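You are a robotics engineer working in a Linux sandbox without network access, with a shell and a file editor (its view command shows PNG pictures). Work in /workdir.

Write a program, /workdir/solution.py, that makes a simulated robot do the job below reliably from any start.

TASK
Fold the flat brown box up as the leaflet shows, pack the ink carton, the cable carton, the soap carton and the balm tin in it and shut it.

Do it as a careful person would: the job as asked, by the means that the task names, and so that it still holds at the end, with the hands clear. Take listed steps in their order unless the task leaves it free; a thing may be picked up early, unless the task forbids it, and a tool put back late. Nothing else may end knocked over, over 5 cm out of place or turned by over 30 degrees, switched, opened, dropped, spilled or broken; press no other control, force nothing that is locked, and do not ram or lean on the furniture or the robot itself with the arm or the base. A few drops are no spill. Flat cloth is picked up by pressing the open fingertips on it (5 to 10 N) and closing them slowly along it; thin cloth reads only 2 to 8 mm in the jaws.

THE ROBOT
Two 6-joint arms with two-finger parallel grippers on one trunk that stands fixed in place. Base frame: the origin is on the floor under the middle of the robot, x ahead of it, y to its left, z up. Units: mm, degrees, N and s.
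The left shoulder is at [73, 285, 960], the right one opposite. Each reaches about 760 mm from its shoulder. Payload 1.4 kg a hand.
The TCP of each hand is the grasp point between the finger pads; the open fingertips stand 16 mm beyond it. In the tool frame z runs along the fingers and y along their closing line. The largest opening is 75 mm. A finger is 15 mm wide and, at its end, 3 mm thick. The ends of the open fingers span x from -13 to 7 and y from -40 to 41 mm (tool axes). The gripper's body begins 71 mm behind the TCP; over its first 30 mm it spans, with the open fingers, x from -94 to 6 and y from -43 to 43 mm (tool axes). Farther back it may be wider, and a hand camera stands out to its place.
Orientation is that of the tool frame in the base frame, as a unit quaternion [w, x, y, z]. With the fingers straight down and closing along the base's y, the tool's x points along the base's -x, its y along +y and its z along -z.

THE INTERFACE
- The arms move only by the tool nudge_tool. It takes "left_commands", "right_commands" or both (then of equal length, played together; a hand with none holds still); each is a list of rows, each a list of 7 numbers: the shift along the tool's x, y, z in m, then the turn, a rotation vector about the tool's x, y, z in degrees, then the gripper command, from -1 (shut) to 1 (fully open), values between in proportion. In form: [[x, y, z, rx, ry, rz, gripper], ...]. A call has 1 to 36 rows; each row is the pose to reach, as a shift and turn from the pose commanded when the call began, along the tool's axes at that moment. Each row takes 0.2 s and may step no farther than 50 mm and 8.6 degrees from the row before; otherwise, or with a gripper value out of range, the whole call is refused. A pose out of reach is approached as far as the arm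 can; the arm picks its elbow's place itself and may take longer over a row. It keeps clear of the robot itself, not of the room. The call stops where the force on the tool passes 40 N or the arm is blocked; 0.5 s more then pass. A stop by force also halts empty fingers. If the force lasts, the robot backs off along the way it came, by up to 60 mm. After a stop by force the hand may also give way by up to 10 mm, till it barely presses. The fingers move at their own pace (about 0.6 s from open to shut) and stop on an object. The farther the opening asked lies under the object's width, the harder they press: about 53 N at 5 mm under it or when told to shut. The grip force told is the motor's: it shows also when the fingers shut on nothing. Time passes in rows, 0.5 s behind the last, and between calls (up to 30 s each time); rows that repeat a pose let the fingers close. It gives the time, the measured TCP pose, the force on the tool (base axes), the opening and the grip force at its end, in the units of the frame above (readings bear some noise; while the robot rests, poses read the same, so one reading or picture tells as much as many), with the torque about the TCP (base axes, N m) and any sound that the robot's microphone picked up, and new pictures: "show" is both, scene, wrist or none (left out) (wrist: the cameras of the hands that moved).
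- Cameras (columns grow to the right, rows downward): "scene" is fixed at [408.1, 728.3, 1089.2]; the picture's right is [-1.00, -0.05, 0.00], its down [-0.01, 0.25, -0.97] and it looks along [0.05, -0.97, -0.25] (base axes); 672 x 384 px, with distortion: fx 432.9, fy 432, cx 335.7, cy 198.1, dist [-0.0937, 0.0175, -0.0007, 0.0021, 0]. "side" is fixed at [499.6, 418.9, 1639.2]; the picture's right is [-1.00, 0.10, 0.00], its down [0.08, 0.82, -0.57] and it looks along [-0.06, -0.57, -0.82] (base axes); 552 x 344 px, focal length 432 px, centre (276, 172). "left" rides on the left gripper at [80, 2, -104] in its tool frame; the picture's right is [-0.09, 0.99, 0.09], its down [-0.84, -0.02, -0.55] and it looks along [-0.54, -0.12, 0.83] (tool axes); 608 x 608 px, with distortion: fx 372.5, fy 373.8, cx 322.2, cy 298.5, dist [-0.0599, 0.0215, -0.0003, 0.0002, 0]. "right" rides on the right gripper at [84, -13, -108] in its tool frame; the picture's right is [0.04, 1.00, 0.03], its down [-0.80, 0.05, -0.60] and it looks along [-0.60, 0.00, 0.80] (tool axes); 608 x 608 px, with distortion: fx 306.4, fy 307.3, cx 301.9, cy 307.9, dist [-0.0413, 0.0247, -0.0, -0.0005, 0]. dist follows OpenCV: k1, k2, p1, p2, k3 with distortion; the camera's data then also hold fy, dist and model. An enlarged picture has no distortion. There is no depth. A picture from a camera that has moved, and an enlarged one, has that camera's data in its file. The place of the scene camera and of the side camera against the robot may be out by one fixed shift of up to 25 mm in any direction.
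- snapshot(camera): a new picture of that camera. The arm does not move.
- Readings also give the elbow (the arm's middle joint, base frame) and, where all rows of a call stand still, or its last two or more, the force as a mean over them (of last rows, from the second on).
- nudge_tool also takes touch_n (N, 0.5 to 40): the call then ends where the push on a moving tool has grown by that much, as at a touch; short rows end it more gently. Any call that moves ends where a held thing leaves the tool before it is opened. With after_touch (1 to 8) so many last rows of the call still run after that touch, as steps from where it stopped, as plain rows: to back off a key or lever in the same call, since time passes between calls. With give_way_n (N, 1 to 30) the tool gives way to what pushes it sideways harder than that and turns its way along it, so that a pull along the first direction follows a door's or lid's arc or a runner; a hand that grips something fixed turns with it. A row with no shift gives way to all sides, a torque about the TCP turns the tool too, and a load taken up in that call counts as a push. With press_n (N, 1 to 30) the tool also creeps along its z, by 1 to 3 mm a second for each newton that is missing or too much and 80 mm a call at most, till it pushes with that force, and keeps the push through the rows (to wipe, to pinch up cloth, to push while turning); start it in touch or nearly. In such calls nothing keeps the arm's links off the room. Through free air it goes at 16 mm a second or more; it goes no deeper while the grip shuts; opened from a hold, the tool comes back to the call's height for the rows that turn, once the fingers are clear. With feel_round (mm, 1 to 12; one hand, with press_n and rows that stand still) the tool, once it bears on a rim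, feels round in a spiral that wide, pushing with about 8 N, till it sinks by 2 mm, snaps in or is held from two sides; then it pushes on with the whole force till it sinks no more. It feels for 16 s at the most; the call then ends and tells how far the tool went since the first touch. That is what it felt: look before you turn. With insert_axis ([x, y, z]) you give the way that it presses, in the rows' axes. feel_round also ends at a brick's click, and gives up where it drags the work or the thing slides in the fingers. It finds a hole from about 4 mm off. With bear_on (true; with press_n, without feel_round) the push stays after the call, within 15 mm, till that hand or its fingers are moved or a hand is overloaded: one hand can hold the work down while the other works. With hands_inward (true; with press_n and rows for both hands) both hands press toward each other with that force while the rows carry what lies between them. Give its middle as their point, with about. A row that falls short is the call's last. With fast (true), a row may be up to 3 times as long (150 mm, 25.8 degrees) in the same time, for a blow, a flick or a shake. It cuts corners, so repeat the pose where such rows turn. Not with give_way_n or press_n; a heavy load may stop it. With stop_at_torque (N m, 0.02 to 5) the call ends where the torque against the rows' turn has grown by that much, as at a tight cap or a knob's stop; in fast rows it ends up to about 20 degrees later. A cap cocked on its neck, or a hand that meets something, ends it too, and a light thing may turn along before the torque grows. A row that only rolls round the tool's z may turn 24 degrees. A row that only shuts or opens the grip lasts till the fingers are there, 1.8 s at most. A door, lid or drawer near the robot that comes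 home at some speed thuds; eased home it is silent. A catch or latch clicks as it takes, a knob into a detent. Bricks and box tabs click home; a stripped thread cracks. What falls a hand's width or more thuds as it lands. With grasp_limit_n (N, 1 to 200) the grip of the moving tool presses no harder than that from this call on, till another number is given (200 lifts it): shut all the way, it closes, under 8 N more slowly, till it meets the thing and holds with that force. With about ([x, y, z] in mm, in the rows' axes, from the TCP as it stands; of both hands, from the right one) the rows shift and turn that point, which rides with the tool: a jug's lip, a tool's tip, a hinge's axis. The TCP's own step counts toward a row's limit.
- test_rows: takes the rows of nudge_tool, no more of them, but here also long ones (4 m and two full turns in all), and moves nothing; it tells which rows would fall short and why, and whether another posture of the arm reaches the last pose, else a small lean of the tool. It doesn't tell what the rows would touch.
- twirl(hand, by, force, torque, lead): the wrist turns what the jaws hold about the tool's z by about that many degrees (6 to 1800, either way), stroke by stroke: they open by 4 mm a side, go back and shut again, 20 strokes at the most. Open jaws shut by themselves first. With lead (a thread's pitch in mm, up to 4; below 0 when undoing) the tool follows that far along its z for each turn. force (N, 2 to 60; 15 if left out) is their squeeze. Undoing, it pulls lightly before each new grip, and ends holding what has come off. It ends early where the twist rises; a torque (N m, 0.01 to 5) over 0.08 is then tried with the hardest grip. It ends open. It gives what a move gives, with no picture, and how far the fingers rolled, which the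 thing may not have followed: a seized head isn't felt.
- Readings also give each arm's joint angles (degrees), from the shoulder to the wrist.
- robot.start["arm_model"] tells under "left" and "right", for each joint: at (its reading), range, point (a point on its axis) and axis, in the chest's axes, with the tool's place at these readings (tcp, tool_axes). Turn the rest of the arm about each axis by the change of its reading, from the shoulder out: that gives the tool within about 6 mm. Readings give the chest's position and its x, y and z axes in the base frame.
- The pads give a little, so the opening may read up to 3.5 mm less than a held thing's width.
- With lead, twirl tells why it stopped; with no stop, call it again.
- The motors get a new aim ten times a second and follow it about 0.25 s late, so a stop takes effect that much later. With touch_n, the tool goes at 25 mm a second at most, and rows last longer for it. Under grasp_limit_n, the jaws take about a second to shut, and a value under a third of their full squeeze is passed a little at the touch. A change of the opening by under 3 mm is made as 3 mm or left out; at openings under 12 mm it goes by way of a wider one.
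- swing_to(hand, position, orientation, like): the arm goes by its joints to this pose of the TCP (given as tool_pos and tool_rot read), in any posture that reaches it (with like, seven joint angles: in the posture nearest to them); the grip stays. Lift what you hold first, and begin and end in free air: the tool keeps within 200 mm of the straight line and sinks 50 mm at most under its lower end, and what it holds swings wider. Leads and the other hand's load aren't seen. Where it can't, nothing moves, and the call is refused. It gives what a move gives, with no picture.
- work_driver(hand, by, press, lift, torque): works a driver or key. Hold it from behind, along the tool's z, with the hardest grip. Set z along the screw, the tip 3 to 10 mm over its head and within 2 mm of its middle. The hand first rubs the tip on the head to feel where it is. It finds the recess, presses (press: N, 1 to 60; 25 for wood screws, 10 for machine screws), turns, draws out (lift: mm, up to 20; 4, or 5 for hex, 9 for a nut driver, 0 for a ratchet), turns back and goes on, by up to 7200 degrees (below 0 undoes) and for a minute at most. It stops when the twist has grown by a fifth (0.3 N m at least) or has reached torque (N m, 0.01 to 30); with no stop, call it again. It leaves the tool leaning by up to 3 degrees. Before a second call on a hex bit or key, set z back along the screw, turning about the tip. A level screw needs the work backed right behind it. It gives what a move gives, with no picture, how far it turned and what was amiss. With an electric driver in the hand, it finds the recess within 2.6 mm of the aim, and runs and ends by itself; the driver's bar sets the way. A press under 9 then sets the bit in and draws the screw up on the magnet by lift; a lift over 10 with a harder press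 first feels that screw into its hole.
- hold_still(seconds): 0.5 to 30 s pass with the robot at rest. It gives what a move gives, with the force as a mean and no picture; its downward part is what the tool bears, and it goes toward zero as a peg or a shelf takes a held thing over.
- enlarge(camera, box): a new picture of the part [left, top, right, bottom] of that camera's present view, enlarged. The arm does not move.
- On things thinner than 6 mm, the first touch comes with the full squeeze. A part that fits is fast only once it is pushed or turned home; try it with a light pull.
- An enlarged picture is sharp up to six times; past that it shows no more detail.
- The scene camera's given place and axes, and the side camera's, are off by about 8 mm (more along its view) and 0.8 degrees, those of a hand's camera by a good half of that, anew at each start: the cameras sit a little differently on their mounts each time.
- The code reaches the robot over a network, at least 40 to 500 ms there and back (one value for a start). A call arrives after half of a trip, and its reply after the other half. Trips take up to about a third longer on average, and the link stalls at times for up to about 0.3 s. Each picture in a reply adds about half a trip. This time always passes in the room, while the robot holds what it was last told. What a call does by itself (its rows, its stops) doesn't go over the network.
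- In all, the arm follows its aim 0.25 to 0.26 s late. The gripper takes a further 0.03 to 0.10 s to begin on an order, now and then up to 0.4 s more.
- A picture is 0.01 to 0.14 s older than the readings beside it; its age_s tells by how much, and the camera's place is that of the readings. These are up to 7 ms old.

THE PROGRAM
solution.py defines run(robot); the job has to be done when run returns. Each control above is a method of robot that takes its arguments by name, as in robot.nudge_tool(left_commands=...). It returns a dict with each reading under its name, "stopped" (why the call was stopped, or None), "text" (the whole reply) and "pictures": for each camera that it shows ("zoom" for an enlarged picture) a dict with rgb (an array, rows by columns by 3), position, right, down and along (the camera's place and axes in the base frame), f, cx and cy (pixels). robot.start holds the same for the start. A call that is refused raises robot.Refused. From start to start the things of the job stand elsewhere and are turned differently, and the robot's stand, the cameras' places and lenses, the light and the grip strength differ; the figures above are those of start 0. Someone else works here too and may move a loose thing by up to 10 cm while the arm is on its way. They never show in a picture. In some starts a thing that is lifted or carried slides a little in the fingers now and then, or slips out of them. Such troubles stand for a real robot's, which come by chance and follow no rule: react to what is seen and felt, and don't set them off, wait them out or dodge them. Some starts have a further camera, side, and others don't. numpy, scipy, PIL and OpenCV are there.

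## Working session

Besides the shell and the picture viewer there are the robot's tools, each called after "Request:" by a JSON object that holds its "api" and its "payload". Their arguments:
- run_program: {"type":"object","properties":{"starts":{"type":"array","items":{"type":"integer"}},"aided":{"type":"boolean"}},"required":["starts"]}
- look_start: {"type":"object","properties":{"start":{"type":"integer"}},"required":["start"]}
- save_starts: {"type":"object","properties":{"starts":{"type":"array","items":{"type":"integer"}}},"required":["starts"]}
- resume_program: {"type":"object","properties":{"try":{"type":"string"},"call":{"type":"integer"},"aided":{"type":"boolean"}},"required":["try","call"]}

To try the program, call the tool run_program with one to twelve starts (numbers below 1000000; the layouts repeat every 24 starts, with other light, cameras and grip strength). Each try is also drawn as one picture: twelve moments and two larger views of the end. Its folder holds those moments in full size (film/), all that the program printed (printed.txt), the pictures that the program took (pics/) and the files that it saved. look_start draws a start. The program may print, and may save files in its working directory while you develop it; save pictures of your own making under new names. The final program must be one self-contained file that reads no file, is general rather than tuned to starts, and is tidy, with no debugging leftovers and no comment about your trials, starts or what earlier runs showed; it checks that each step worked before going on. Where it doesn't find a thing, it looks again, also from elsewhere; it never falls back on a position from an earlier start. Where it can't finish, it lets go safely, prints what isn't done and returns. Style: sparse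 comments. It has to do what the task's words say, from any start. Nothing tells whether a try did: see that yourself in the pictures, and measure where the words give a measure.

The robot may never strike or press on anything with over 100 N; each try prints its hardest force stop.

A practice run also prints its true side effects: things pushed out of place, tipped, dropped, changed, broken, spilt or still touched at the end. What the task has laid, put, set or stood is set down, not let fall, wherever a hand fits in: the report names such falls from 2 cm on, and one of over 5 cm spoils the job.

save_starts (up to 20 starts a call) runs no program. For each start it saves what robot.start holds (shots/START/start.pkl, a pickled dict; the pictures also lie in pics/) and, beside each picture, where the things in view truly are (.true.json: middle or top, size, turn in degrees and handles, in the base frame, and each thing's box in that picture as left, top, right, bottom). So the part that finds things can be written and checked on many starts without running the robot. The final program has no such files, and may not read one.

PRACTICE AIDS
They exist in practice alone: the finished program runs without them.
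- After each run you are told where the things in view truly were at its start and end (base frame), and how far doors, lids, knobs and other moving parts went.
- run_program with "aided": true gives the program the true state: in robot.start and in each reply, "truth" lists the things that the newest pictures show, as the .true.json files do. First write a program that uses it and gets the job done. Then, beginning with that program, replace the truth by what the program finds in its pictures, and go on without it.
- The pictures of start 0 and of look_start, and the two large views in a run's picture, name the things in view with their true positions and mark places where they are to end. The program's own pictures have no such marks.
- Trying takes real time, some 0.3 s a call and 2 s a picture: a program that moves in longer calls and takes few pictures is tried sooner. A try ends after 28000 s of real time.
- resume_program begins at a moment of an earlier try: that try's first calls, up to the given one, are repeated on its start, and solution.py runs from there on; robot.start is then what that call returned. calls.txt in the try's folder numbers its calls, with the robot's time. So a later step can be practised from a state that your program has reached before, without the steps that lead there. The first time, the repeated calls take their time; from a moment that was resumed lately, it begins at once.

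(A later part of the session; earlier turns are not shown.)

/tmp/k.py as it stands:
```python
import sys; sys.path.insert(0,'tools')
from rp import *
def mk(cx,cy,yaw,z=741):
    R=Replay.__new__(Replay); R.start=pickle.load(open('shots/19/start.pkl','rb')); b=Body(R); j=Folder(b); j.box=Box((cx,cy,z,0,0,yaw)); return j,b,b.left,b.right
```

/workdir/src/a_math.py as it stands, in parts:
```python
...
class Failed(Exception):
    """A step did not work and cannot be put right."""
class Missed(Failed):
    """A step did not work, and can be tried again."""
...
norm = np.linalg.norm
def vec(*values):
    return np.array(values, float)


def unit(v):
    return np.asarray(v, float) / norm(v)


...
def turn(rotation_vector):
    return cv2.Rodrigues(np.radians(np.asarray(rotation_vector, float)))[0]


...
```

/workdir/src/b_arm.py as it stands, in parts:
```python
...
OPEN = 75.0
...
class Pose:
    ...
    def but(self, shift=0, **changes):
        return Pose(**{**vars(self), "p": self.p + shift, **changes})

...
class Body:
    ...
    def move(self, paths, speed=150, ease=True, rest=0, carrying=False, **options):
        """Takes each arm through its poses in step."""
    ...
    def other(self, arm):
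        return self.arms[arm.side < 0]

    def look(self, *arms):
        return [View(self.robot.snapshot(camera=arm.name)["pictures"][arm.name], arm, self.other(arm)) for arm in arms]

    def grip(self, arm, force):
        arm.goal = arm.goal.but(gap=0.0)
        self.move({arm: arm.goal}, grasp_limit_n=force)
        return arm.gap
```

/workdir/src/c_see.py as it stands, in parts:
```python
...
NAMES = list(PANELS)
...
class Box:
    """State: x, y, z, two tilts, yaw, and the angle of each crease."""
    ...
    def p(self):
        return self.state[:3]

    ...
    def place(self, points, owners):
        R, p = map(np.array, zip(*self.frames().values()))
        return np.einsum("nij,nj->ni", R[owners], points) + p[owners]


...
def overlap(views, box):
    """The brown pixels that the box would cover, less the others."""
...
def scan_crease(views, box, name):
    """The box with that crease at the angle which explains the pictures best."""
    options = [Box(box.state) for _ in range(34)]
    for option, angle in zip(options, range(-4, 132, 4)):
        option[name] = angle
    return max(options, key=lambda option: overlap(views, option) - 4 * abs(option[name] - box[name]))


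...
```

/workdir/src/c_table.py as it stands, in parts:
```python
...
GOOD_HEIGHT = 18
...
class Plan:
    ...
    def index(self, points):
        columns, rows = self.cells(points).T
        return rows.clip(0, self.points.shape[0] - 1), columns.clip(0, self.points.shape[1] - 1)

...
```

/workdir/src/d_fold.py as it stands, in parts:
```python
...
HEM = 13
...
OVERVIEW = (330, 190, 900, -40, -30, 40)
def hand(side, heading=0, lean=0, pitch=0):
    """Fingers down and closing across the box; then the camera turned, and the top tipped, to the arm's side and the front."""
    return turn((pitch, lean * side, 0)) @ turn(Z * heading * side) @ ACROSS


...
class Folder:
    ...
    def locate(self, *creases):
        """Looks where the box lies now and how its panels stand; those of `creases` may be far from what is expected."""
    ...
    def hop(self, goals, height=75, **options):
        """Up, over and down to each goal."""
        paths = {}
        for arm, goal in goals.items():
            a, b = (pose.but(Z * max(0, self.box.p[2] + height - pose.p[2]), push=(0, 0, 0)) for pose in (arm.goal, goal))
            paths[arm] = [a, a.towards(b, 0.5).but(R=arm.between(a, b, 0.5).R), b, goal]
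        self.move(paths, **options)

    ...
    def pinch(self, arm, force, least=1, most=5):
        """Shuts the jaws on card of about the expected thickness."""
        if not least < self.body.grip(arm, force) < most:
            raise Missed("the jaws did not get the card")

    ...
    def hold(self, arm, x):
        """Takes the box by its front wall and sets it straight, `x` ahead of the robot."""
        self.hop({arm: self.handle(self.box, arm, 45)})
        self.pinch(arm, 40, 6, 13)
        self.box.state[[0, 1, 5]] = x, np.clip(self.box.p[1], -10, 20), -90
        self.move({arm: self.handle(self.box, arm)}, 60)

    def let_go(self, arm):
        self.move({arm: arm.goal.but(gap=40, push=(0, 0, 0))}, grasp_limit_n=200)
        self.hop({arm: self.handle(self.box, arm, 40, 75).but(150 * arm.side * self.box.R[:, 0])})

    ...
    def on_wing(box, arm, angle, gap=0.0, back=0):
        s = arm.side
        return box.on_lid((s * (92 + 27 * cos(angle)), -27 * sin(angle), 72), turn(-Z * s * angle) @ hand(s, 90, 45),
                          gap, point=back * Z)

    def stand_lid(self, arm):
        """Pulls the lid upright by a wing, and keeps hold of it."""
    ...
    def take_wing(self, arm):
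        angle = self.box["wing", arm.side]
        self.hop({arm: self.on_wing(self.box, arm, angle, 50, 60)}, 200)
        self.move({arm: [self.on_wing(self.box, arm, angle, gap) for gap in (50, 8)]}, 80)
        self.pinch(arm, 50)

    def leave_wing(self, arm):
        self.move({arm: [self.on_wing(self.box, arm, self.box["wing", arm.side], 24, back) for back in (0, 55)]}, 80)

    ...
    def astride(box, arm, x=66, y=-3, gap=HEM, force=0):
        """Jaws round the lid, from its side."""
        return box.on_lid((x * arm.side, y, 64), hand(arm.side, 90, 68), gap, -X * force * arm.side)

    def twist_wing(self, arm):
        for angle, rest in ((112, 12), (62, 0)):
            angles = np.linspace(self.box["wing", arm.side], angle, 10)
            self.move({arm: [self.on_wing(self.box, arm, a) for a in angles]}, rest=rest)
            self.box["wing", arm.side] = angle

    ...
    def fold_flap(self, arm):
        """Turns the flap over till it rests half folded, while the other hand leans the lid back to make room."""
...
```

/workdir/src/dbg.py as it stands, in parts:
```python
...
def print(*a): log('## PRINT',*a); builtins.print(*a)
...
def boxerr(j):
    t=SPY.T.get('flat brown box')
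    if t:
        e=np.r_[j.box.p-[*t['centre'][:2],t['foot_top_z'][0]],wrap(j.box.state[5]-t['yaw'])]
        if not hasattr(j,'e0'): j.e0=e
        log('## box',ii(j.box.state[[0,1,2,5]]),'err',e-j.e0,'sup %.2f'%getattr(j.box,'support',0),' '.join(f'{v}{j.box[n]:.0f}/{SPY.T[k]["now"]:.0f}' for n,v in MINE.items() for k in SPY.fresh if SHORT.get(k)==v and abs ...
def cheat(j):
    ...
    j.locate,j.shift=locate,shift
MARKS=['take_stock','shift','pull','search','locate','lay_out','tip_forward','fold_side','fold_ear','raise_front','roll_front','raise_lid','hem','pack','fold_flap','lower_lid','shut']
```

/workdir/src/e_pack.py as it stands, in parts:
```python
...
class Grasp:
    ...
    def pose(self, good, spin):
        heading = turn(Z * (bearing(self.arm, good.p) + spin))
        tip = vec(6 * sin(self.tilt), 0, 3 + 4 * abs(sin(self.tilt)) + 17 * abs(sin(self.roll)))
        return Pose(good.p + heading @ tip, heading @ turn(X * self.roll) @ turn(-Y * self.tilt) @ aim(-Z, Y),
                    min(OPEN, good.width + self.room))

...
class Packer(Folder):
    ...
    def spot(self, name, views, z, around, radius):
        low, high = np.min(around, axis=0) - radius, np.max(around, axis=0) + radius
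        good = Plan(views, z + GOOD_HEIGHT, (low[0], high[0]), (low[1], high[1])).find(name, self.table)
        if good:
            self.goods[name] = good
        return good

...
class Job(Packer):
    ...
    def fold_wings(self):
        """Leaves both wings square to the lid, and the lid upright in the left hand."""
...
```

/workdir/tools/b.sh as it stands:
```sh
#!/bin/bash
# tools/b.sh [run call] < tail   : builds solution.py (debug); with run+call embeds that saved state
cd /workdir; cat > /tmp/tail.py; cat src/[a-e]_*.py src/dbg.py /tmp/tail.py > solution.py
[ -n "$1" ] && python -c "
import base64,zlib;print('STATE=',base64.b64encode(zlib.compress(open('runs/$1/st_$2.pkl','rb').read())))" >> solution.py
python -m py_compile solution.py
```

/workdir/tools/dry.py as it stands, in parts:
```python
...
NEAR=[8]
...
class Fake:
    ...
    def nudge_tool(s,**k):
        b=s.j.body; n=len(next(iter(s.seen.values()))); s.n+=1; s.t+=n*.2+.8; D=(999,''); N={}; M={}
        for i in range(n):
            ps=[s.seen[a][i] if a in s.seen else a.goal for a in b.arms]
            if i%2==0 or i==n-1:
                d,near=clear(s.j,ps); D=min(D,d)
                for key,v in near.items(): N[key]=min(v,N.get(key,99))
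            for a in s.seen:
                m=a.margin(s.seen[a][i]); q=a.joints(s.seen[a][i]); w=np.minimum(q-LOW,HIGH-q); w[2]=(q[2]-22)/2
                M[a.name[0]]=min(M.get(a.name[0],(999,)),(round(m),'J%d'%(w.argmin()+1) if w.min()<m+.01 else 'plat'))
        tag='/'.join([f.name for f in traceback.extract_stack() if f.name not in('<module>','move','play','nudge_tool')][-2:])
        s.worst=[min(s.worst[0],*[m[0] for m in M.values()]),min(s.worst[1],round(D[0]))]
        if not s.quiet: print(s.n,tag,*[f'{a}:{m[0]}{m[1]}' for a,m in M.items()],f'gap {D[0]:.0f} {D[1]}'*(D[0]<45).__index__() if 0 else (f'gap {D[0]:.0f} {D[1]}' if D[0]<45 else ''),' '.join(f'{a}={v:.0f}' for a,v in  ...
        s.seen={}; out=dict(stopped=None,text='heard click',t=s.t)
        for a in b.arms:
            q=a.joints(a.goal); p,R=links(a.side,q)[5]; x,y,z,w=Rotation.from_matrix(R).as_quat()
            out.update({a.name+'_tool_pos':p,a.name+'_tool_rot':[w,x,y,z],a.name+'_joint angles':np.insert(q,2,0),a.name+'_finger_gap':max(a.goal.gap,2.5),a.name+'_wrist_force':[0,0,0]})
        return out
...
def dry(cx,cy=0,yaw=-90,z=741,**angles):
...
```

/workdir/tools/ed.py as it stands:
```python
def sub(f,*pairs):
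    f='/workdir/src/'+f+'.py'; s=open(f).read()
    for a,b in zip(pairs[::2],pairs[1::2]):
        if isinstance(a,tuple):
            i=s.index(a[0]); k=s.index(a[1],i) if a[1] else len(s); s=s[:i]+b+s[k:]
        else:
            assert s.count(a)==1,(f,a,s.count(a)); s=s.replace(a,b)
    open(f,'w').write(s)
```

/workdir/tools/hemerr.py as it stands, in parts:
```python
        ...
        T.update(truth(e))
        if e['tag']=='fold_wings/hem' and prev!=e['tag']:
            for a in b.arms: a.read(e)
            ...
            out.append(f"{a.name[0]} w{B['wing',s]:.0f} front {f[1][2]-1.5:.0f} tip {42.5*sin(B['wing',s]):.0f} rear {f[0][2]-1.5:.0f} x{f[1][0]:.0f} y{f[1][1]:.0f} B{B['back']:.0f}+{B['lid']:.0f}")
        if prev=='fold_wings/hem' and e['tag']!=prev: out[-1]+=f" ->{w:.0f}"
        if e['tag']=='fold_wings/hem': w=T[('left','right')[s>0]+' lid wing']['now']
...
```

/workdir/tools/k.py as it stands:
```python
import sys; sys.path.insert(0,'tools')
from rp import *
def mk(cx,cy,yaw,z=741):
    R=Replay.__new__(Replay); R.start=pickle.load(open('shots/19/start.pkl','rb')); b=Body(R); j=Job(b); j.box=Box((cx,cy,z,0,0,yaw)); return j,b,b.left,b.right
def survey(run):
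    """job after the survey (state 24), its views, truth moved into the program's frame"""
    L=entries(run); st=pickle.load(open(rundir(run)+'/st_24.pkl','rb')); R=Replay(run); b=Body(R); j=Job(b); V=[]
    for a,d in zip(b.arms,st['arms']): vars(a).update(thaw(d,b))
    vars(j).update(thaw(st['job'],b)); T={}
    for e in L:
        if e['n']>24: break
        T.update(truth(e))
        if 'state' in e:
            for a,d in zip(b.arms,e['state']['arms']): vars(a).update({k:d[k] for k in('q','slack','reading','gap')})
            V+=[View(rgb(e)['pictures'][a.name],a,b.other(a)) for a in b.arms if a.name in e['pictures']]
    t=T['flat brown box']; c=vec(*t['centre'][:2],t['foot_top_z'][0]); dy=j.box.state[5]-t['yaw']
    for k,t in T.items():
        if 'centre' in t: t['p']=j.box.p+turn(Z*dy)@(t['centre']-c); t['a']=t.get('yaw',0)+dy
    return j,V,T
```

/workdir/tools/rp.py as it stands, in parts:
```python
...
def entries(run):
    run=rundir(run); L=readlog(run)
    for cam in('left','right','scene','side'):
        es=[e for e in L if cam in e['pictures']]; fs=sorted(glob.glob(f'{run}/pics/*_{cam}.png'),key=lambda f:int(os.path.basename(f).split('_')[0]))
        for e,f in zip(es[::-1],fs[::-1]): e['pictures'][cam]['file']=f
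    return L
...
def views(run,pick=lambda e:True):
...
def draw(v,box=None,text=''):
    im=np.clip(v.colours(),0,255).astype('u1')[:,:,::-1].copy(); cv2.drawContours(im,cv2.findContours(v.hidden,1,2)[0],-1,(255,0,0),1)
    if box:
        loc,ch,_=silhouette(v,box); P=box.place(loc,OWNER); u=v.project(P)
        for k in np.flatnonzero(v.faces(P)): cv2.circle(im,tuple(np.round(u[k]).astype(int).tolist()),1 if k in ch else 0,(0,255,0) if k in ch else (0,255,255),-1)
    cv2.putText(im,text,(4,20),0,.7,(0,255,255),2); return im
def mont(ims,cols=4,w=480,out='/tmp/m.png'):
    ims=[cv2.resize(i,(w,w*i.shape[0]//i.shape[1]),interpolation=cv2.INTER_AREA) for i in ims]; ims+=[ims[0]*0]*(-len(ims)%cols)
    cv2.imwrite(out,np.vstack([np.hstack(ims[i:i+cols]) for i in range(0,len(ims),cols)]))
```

View /workdir/runs/064_start6/film.png

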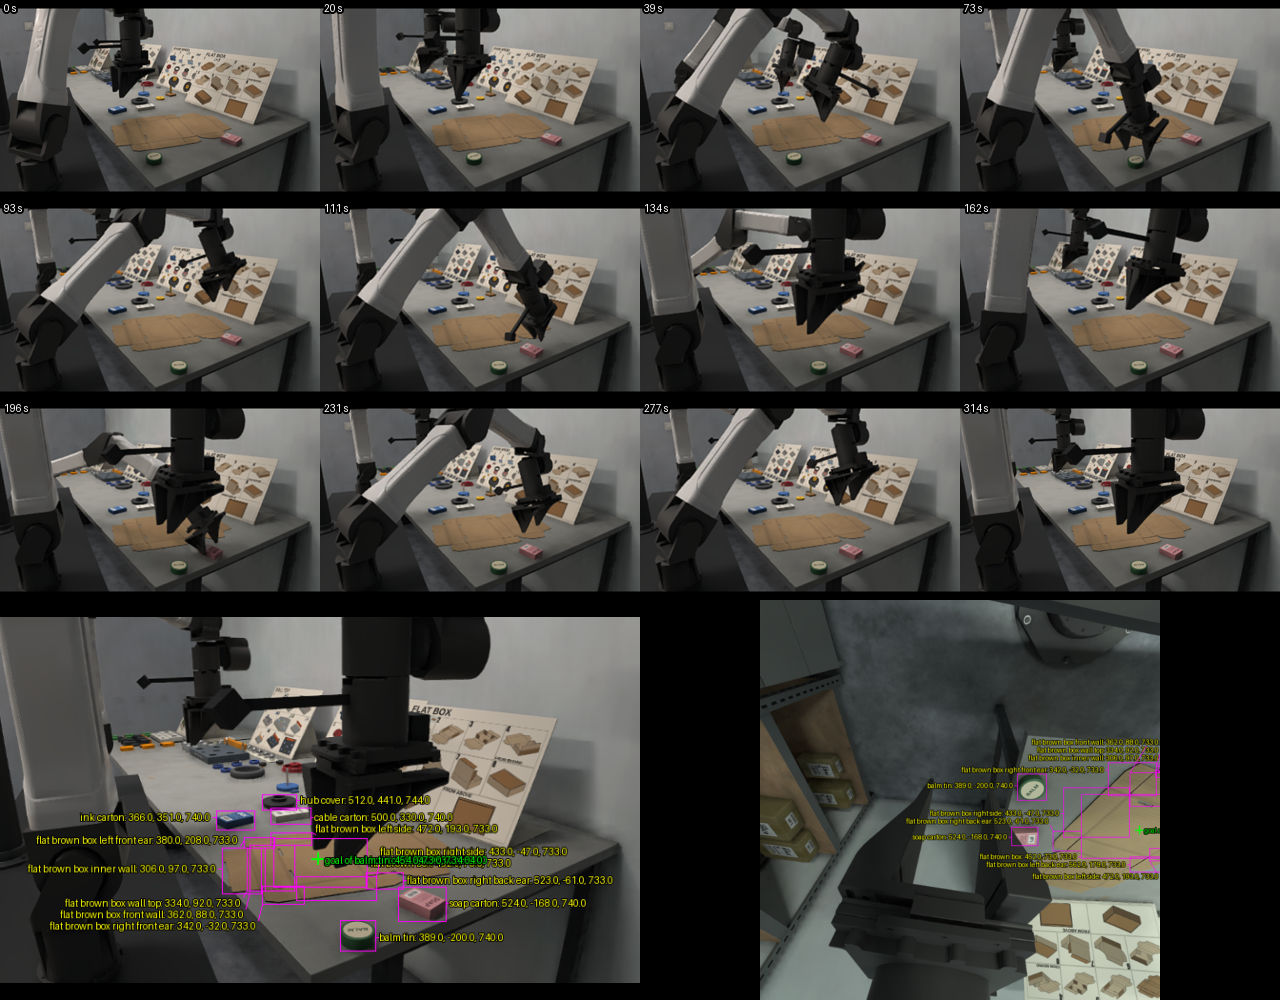

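```bash
cd /workdir && mkdir -p old/src_ctx10 && cp src/[a-e]_*.py old/src_ctx10/ && python - <<'E'
import sys; sys.path.insert(0,'tools')
from ed import sub
sub('b_arm','''        self.gap = reply[self.name + "_finger_gap"]
        self.force = vec(*reply[self.name + "_wrist_force"])
''','''        self.gap, self.squeeze = reply[self.name + "_finger_gap"], reply[self.name + "_finger_force"]
''')
sub('e_pack','''        return np.inf if margin < 3 else 4 * max(0, 12 - margin)
''','''        far = norm(pose.p[:2] - (60, -300 * self.arm.side))
        return np.inf if margin < 3 else 4 * max(0, 12 - margin) + max(0, far - 540) / 2
''','cost + 200, Good','cost + 130, Good',
'''        self.move({arm: grasp.pose(place, end).but(gap=0)}, 60, carrying=True)
''','''        with contextlib.suppress(Missed):
            self.move({arm: grasp.pose(place, end).but(min(5, norm(place.p - box.p) // 60) * Z, gap=0)}, 60, carrying=True)

    def glance(self, arm, good):
        """The good as the hand's camera sees it. If it seems a little too far off, the hand hangs lower than it reads."""
        view, = self.body.look(arm)
        new = self.spot(good.name, [view], good.p[2], [good.p], 120)
        if new and norm(new.p - good.p) < 25:
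            ray = unit(view.p - new.p - GOOD_HEIGHT * Z)
            new.p += ray * np.clip((good.p - new.p) @ ray, 0, 8 / ray[2])
        return new
''','''new = self.spot(name, self.body.look(arm), good.p[2], [good.p], 120)
            if new and norm(new.p - good.p) < 15''','''new = self.glance(arm, good)
            if new and norm(new.p - good.p) < 15''',
('    def fold_wings(','    def close_lid'),'''    def fold_wings(self):
        """Leaves both wings square to the lid, and the lid upright in the left hand."""
        left, right = self.body.arms
        self.hold(left, 370)
        self.stand_lid(right)
        self.let_go(left)
        if self.box["wing", -1] < 85 or not self.hem(left, HEM):
            self.clamp_lid(left)
            self.fold_wing(right, 0)
            self.slip_to_wing(left)
            self.fold_wing(left, HEM)
            self.leave_hem(right)
            self.take_wing(right)
            self.turn_wing(right, 89, 8)
        self.leave_wing(right)

''')
sub('d_fold','turn(-Z * s * angle) @ hand(s, 90, 45),','turn(-Z * s * angle) @ hand(s, 90, 50),',
('    def twist_wing(','    def fold_flap'),'''    def clamp_lid(self, arm):
        """Takes a stiff hold of the lid, across its flat wing."""
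        self.hop({arm: self.astride(self.box, arm, 155, -12, OPEN)}, 110)
        self.move({arm: [self.astride(self.box, arm, 76, y, gap) for y, gap in ((-12, OPEN), (-12, 34), (0, 8))]}, 80)
        self.box["wing", arm.side] = 4
        self.pinch(arm, 50)

    def slip_to_wing(self, arm):
        self.move({arm: [self.astride(self.box, arm, x, 0, 20) for x in (76, 108)] + [self.on_wing(self.box, arm, 4, 14)]}, 80)
        self.pinch(arm, 50)

    def turn_wing(self, arm, angle, rest=0):
        angles = np.linspace(self.box["wing", arm.side], angle, 10)
        self.move({arm: [self.on_wing(self.box, arm, a) for a in angles]}, rest=rest)
        self.box["wing", arm.side] = angle

    def hem(self, arm, gap, y=-2):
        """Slides the jaws over the lid and its half-folded wing and closes them to `gap`; tells whether they hold both."""
        box, holder = self.box, self.other(arm)
        self.move({arm: [self.on_wing(box, arm, 25, 40, 75), self.astride(box, arm, 135, y, 44)]})
        path = [self.astride(box, arm, *step) for step in ((106, y, 44), (85, y - 1, 44, 5), (66, -5, 36, 3), (66, -4, 18))]
        self.move({arm: path, holder: [holder.goal.but(push=-pose.push) for pose in path]}, 50)
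        self.move({arm: self.astride(box, arm, gap=gap)}, ease=False, rest=15)
        held = arm.squeeze > 0.7 and 3.8 < arm.gap < 16
        box["wing", arm.side] = 100 - gap / 2 if held else 62
        if not held:
            self.leave_hem(arm)
        return held

    def leave_hem(self, arm):
        self.move({arm: [self.astride(self.box, arm, x, y, OPEN) for x, y in ((66, -10), (92, -15), (150, -15))]}, 80)

    def fold_wing(self, arm, gap):
        """Turns the held wing over till it rests half folded, then hems it."""
        for y in (-2, 2, -5):
            if self.box["wing", arm.side] < 85:
                self.turn_wing(arm, 120, 15)
                self.turn_wing(arm, 67)
            self.leave_wing(arm)
            if self.hem(arm, gap, y):
                return
            self.clamp_lid(arm)
            self.slip_to_wing(arm)
        raise Missed("a wing of the lid does not fold over")

''')
E
cat /tmp/t.py; cat > /tmp/w.py <<'E'
import sys; sys.path.insert(0,'/workdir/tools')
from dry import *
NEAR[0]=9
j,b,l,r=dry(float(sys.argv[1]),float(sys.argv[2]),S=90,e=90,F=90,T=90,I=90,B=42,L=10)
j.pinch=lambda a,*k:b.grip(a,50)
j.fold_wings(); j.fold_flap(r); print(b.robot.worst)
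E
sed -i "s/a.name+'_wrist_force':\[0,0,0\]/a.name+'_finger_force':2/; s/max(a.goal.gap,2.5)/max(a.goal.gap,4)/" tools/dry.py; python /tmp/w.py 360 -10; grep -h 'fold_wings/hem R.*g[0-9] ' runs/06[0-4]*/out.txt | grep -o ' g[0-9]*' | sort | uniq -c
```

```text
import sys; sys.path.insert(0,'/workdir/tools')
from plan import *
cx,cy=map(float,sys.argv[1:3])
j,b,l,r=load(2); j.box=Box((cx,cy,735,0,0,-90)); b.robot.quiet=False; b.look=lambda *a:[]
j.locate=lambda *a:j.look_from([OVERVIEW],np.clip(j.box.p - (400, 0, 0), (-30, -60, 0), (40, 60, 0)))
j.pinch=lambda a,f,*k:b.grip(a,f)
j.place=Box(j.box.state); j.make_tray(); 
if len(sys.argv)>3: j.open_lid(); j.close_lid()
print(b.robot.t)
1 hold/hop l:38plat  
2 <lambda>/grip l:38plat  Lf:F=0 Lf:T=0 Lf:I=0 Lf:eFL=0
3 fold_wings/hold l:39plat  Lf:F=0 Lf:T=0 Lf:I=0 Lf:eFL=0
4 stand_lid/hop r:26J3  Lf:F=0 Lf:T=0 Lf:I=0 Lf:eFL=0
5 fold_wings/stand_lid r:27J3  Lf:F=0 Lf:T=0 Lf:I=0 Lf:eFL=0 Rf:wR=2
6 <lambda>/grip r:40J5  Lf:F=0 Lf:T=0 Lf:I=0 Lf:eFL=0
7 fold_wings/let_go l:40plat  Lf:F=4 Lf:T=5 Lf:I=4 Lf:eFL=7 Rf:wR=0
8 let_go/hop l:34J6  Rf:wR=0
9 clamp_lid/hop l:20J5  Rf:wR=0
10 fold_wings/clamp_lid l:20J5  Rf:wR=0 Lf:L=2 Lf:fl=3 Lf:wL=2
11 <lambda>/grip l:23J5  Lf:L=0 Lf:fl=0 Lf:wL=0 Rf:wR=0
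12 fold_wing/turn_wing r:39plat  Lf:L=0 Lf:fl=0 Lf:wL=0 Rf:wR=0 Rf:fl=8
13 fold_wing/turn_wing r:39plat  Lf:L=0 Lf:fl=0 Lf:wL=0 Rf:wR=0
14 fold_wing/leave_wing r:34plat  Lf:L=0 Lf:fl=0 Lf:wL=0
15 fold_wing/hem r:20J5  Lf:L=0 Lf:fl=0 Lf:wL=0
16 fold_wing/hem r:20J5 l:23J5  Lf:L=0 Lf:fl=0 Lf:wL=0 Rf:wR=0 Rf:L=3 Rf:fl=3
17 fold_wing/hem r:22J5  Lf:L=0 Lf:fl=0 Lf:wL=0 Rf:L=0 Rf:fl=0 Rf:wR=0
18 fold_wings/slip_to_wing l:22J5  Lf:L=8 Lf:wL=5 Rf:L=0 Rf:fl=0 Rf:wR=0
19 <lambda>/grip l:40J3  Lf:wL=0 Rf:L=0 Rf:fl=0 Rf:wR=0
20 fold_wing/turn_wing l:39J3  Lf:wL=0 Rf:L=0 Rf:fl=0 Rf:wR=0 Lf:fl=8
21 fold_wing/turn_wing l:41plat  Lf:wL=0 Rf:L=0 Rf:fl=0 Rf:wR=0
22 fold_wing/leave_wing l:36plat  Rf:L=0 Rf:fl=0 Rf:wR=0
23 fold_wing/hem l:20J5  Rf:L=0 Rf:fl=0 Rf:wR=0
24 fold_wing/hem l:20J5 r:22J5  Rf:L=0 Rf:fl=0 Rf:wR=0 Lf:wL=0 Lf:L=3 Lf:fl=3
25 fold_wing/hem l:23J5  Lf:L=2 Lf:fl=2 Lf:wL=0 Rf:L=0 Rf:fl=0 Rf:wR=0
26 fold_wings/leave_hem r:20J5  Lf:L=2 Lf:fl=2 Lf:wL=0 Rf:L=5 Rf:fl=5 Rf:wR=0
27 take_wing/hop r:20J5  Lf:L=2 Lf:fl=2 Lf:wL=0
28 fold_wings/take_wing r:49J5  Lf:L=2 Lf:fl=2 Lf:wL=0 Rf:wR=2
29 <lambda>/grip r:51J3  Lf:L=2 Lf:fl=2 Lf:wL=0 Rf:wR=0
30 fold_wings/turn_wing r:45plat  Lf:L=2 Lf:fl=2 Lf:wL=0 Rf:wR=0
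31 fold_wings/leave_wing r:42plat  Lf:L=2 Lf:fl=2 Lf:wL=0
32 fold_flap l:23J5  Lf:L=2 Lf:fl=2 Lf:wL=0
33 fold_flap/hop r:21J4  Lf:L=2 Lf:fl=2 Lf:wL=0
34 fold_flap r:24J3  Lf:L=2 Lf:fl=2 Lf:wL=0 Rf:fl=0
35 <lambda>/grip r:26J3  Lf:L=2 Lf:fl=2 Lf:wL=0 Rf:fl=0
36 fold_flap/twist r:18J4 l:18J5  Lf:L=0 Lf:fl=0 Lf:wL=0 Rf:fl=0 Rf:L=0
37 fold_flap/twist r:31J4 l:19J5  Rf:L=0 Rf:fl=0 Lf:L=0 Lf:fl=0 Lf:wL=0
38 fold_flap r:37plat  Lf:L=2 Lf:fl=2 Lf:wL=0 Rf:fl=4
[18, 51]
      1  g0
     18  g5
      5  g6
```

```bash
cd /workdir && cat > /tmp/q.py <<'E'
import sys; sys.path.insert(0,'tools')
from k import *
ims=[]
for run in sorted(glob.glob('runs/064_start*'))+['runs/062_start12']:
    run=run[5:]; L=entries(run); n=[e['n'] for e in L if e['tag'].endswith('/shut')]
    if not n: continue
    n=[a for a,b in zip(n,n[1:]+[9999]) if b>a+1][0]
    V=list(views(run,lambda e:n<e['n']<n+7 and 'look' in e['tag']))[:2]; j=V[0][1]; vs=[v for _,_,v in V]
    j.look_from=lambda l,*a:list(vs) if l and l[0]==OVERVIEW else []
    j.locate('back','lid'); B=j.box
    print(run,'sup %.2f'%B.support,B['back'],B['lid'],[(scan_crease(vs,B,('wing',s))['wing',s]) for s in(-1,1)],[round(overlap(vs,Box(np.where(np.arange(20)==5+NAMES.index(('wing',s)),-8,B.state)))-overlap(vs,B)) for s in(-1,1)])
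    if run[-2:] in('14','13','t9'): ims+=[draw(v,B,run) for v in vs]
mont(ims,3,480)
E
python /tmp/q.py
```

```text
064_start1 sup 0.81 87.11555485451808 95.46576596585079 [np.float64(92.0), np.float64(92.0)] [-2622, -2942]
064_start10 sup 0.71 85.69278685037622 92.79141057491911 [np.float64(92.0), np.float64(92.0)] [-2964, -2662]
064_start11 sup 0.84 89.16484188966425 92.58748288127144 [np.float64(96.0), np.float64(92.0)] [-2175, -2376]
064_start12 sup 0.81 87.14121829610548 96.05005681095314 [np.float64(96.0), np.float64(92.0)] [-2039, -3025]
064_start13 sup 0.70 89.0298884518779 87.94868147610296 [np.float64(-4.0), np.float64(92.0)] [1174, -2673]
064_start14 sup 0.62 93.30257387661236 67.18194599735124 [np.float64(92.0), np.float64(16.0)] [-1088, -463]
064_start17 sup 0.82 89.34846109264885 90.84089208110979 [np.float64(-4.0), np.float64(92.0)] [1469, -3117]
064_start4 sup 0.83 86.23586865641191 107.5331928878931 [np.float64(92.0), np.float64(92.0)] [-1944, -2027]
064_start9 sup 0.91 90.05582823054915 93.08526169831701 [np.float64(84.0), np.float64(92.0)] [-2546, -2283]
062_start12 sup 0.73 88.99734108571253 92.71292452607767 [np.float64(-4.0), np.float64(96.0)] [1338, -3156]
```

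View /tmp/m.png

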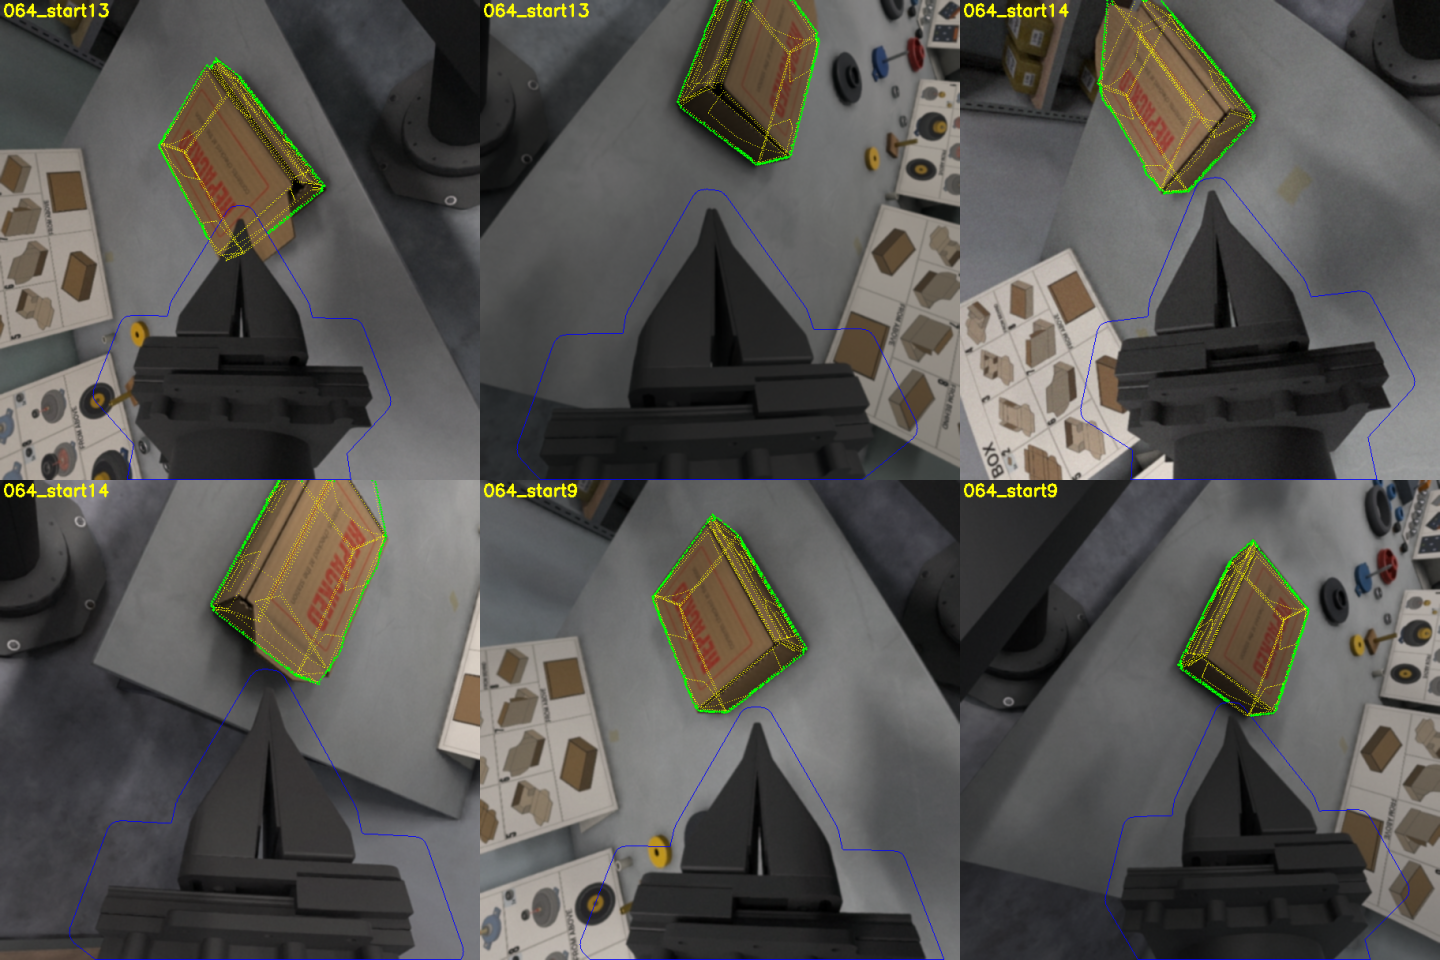

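```bash
cd /workdir && python - <<'E'
import sys; sys.path.insert(0,'tools')
from ed import sub
sub('e_pack','''        self.locate(*self.loose)
        if self.box["back"] + self.box["lid"] < 175:''','''        self.locate(("wing", -1), ("wing", 1), *self.loose)
        if self.box["back"] + self.box["lid"] > 160 and min(self.box["wing", -1], self.box["wing", 1]) < 40:
            raise Failed("a wing of the lid stayed outside")
        if self.box["back"] + self.box["lid"] < 175:''')
sub('d_fold','self.turn_wing(arm, 120, 15)','self.turn_wing(arm, 122, 15)','self.turn_wing(arm, 67)','self.turn_wing(arm, 68)')
E
sed -i "s/e\['tag'\]=='fold_wings\/hem'/e['tag'].endswith('\/hem')/g; s/prev=='fold_wings\/hem'/prev.endswith('\/hem')/" tools/hemerr.py
sed -i "s/'raise_lid','hem',/'raise_lid','hem','stand_lid','fold_wings',/" src/dbg.py
tools/b.sh < tools/full.txt
```

```text
(no output)
```

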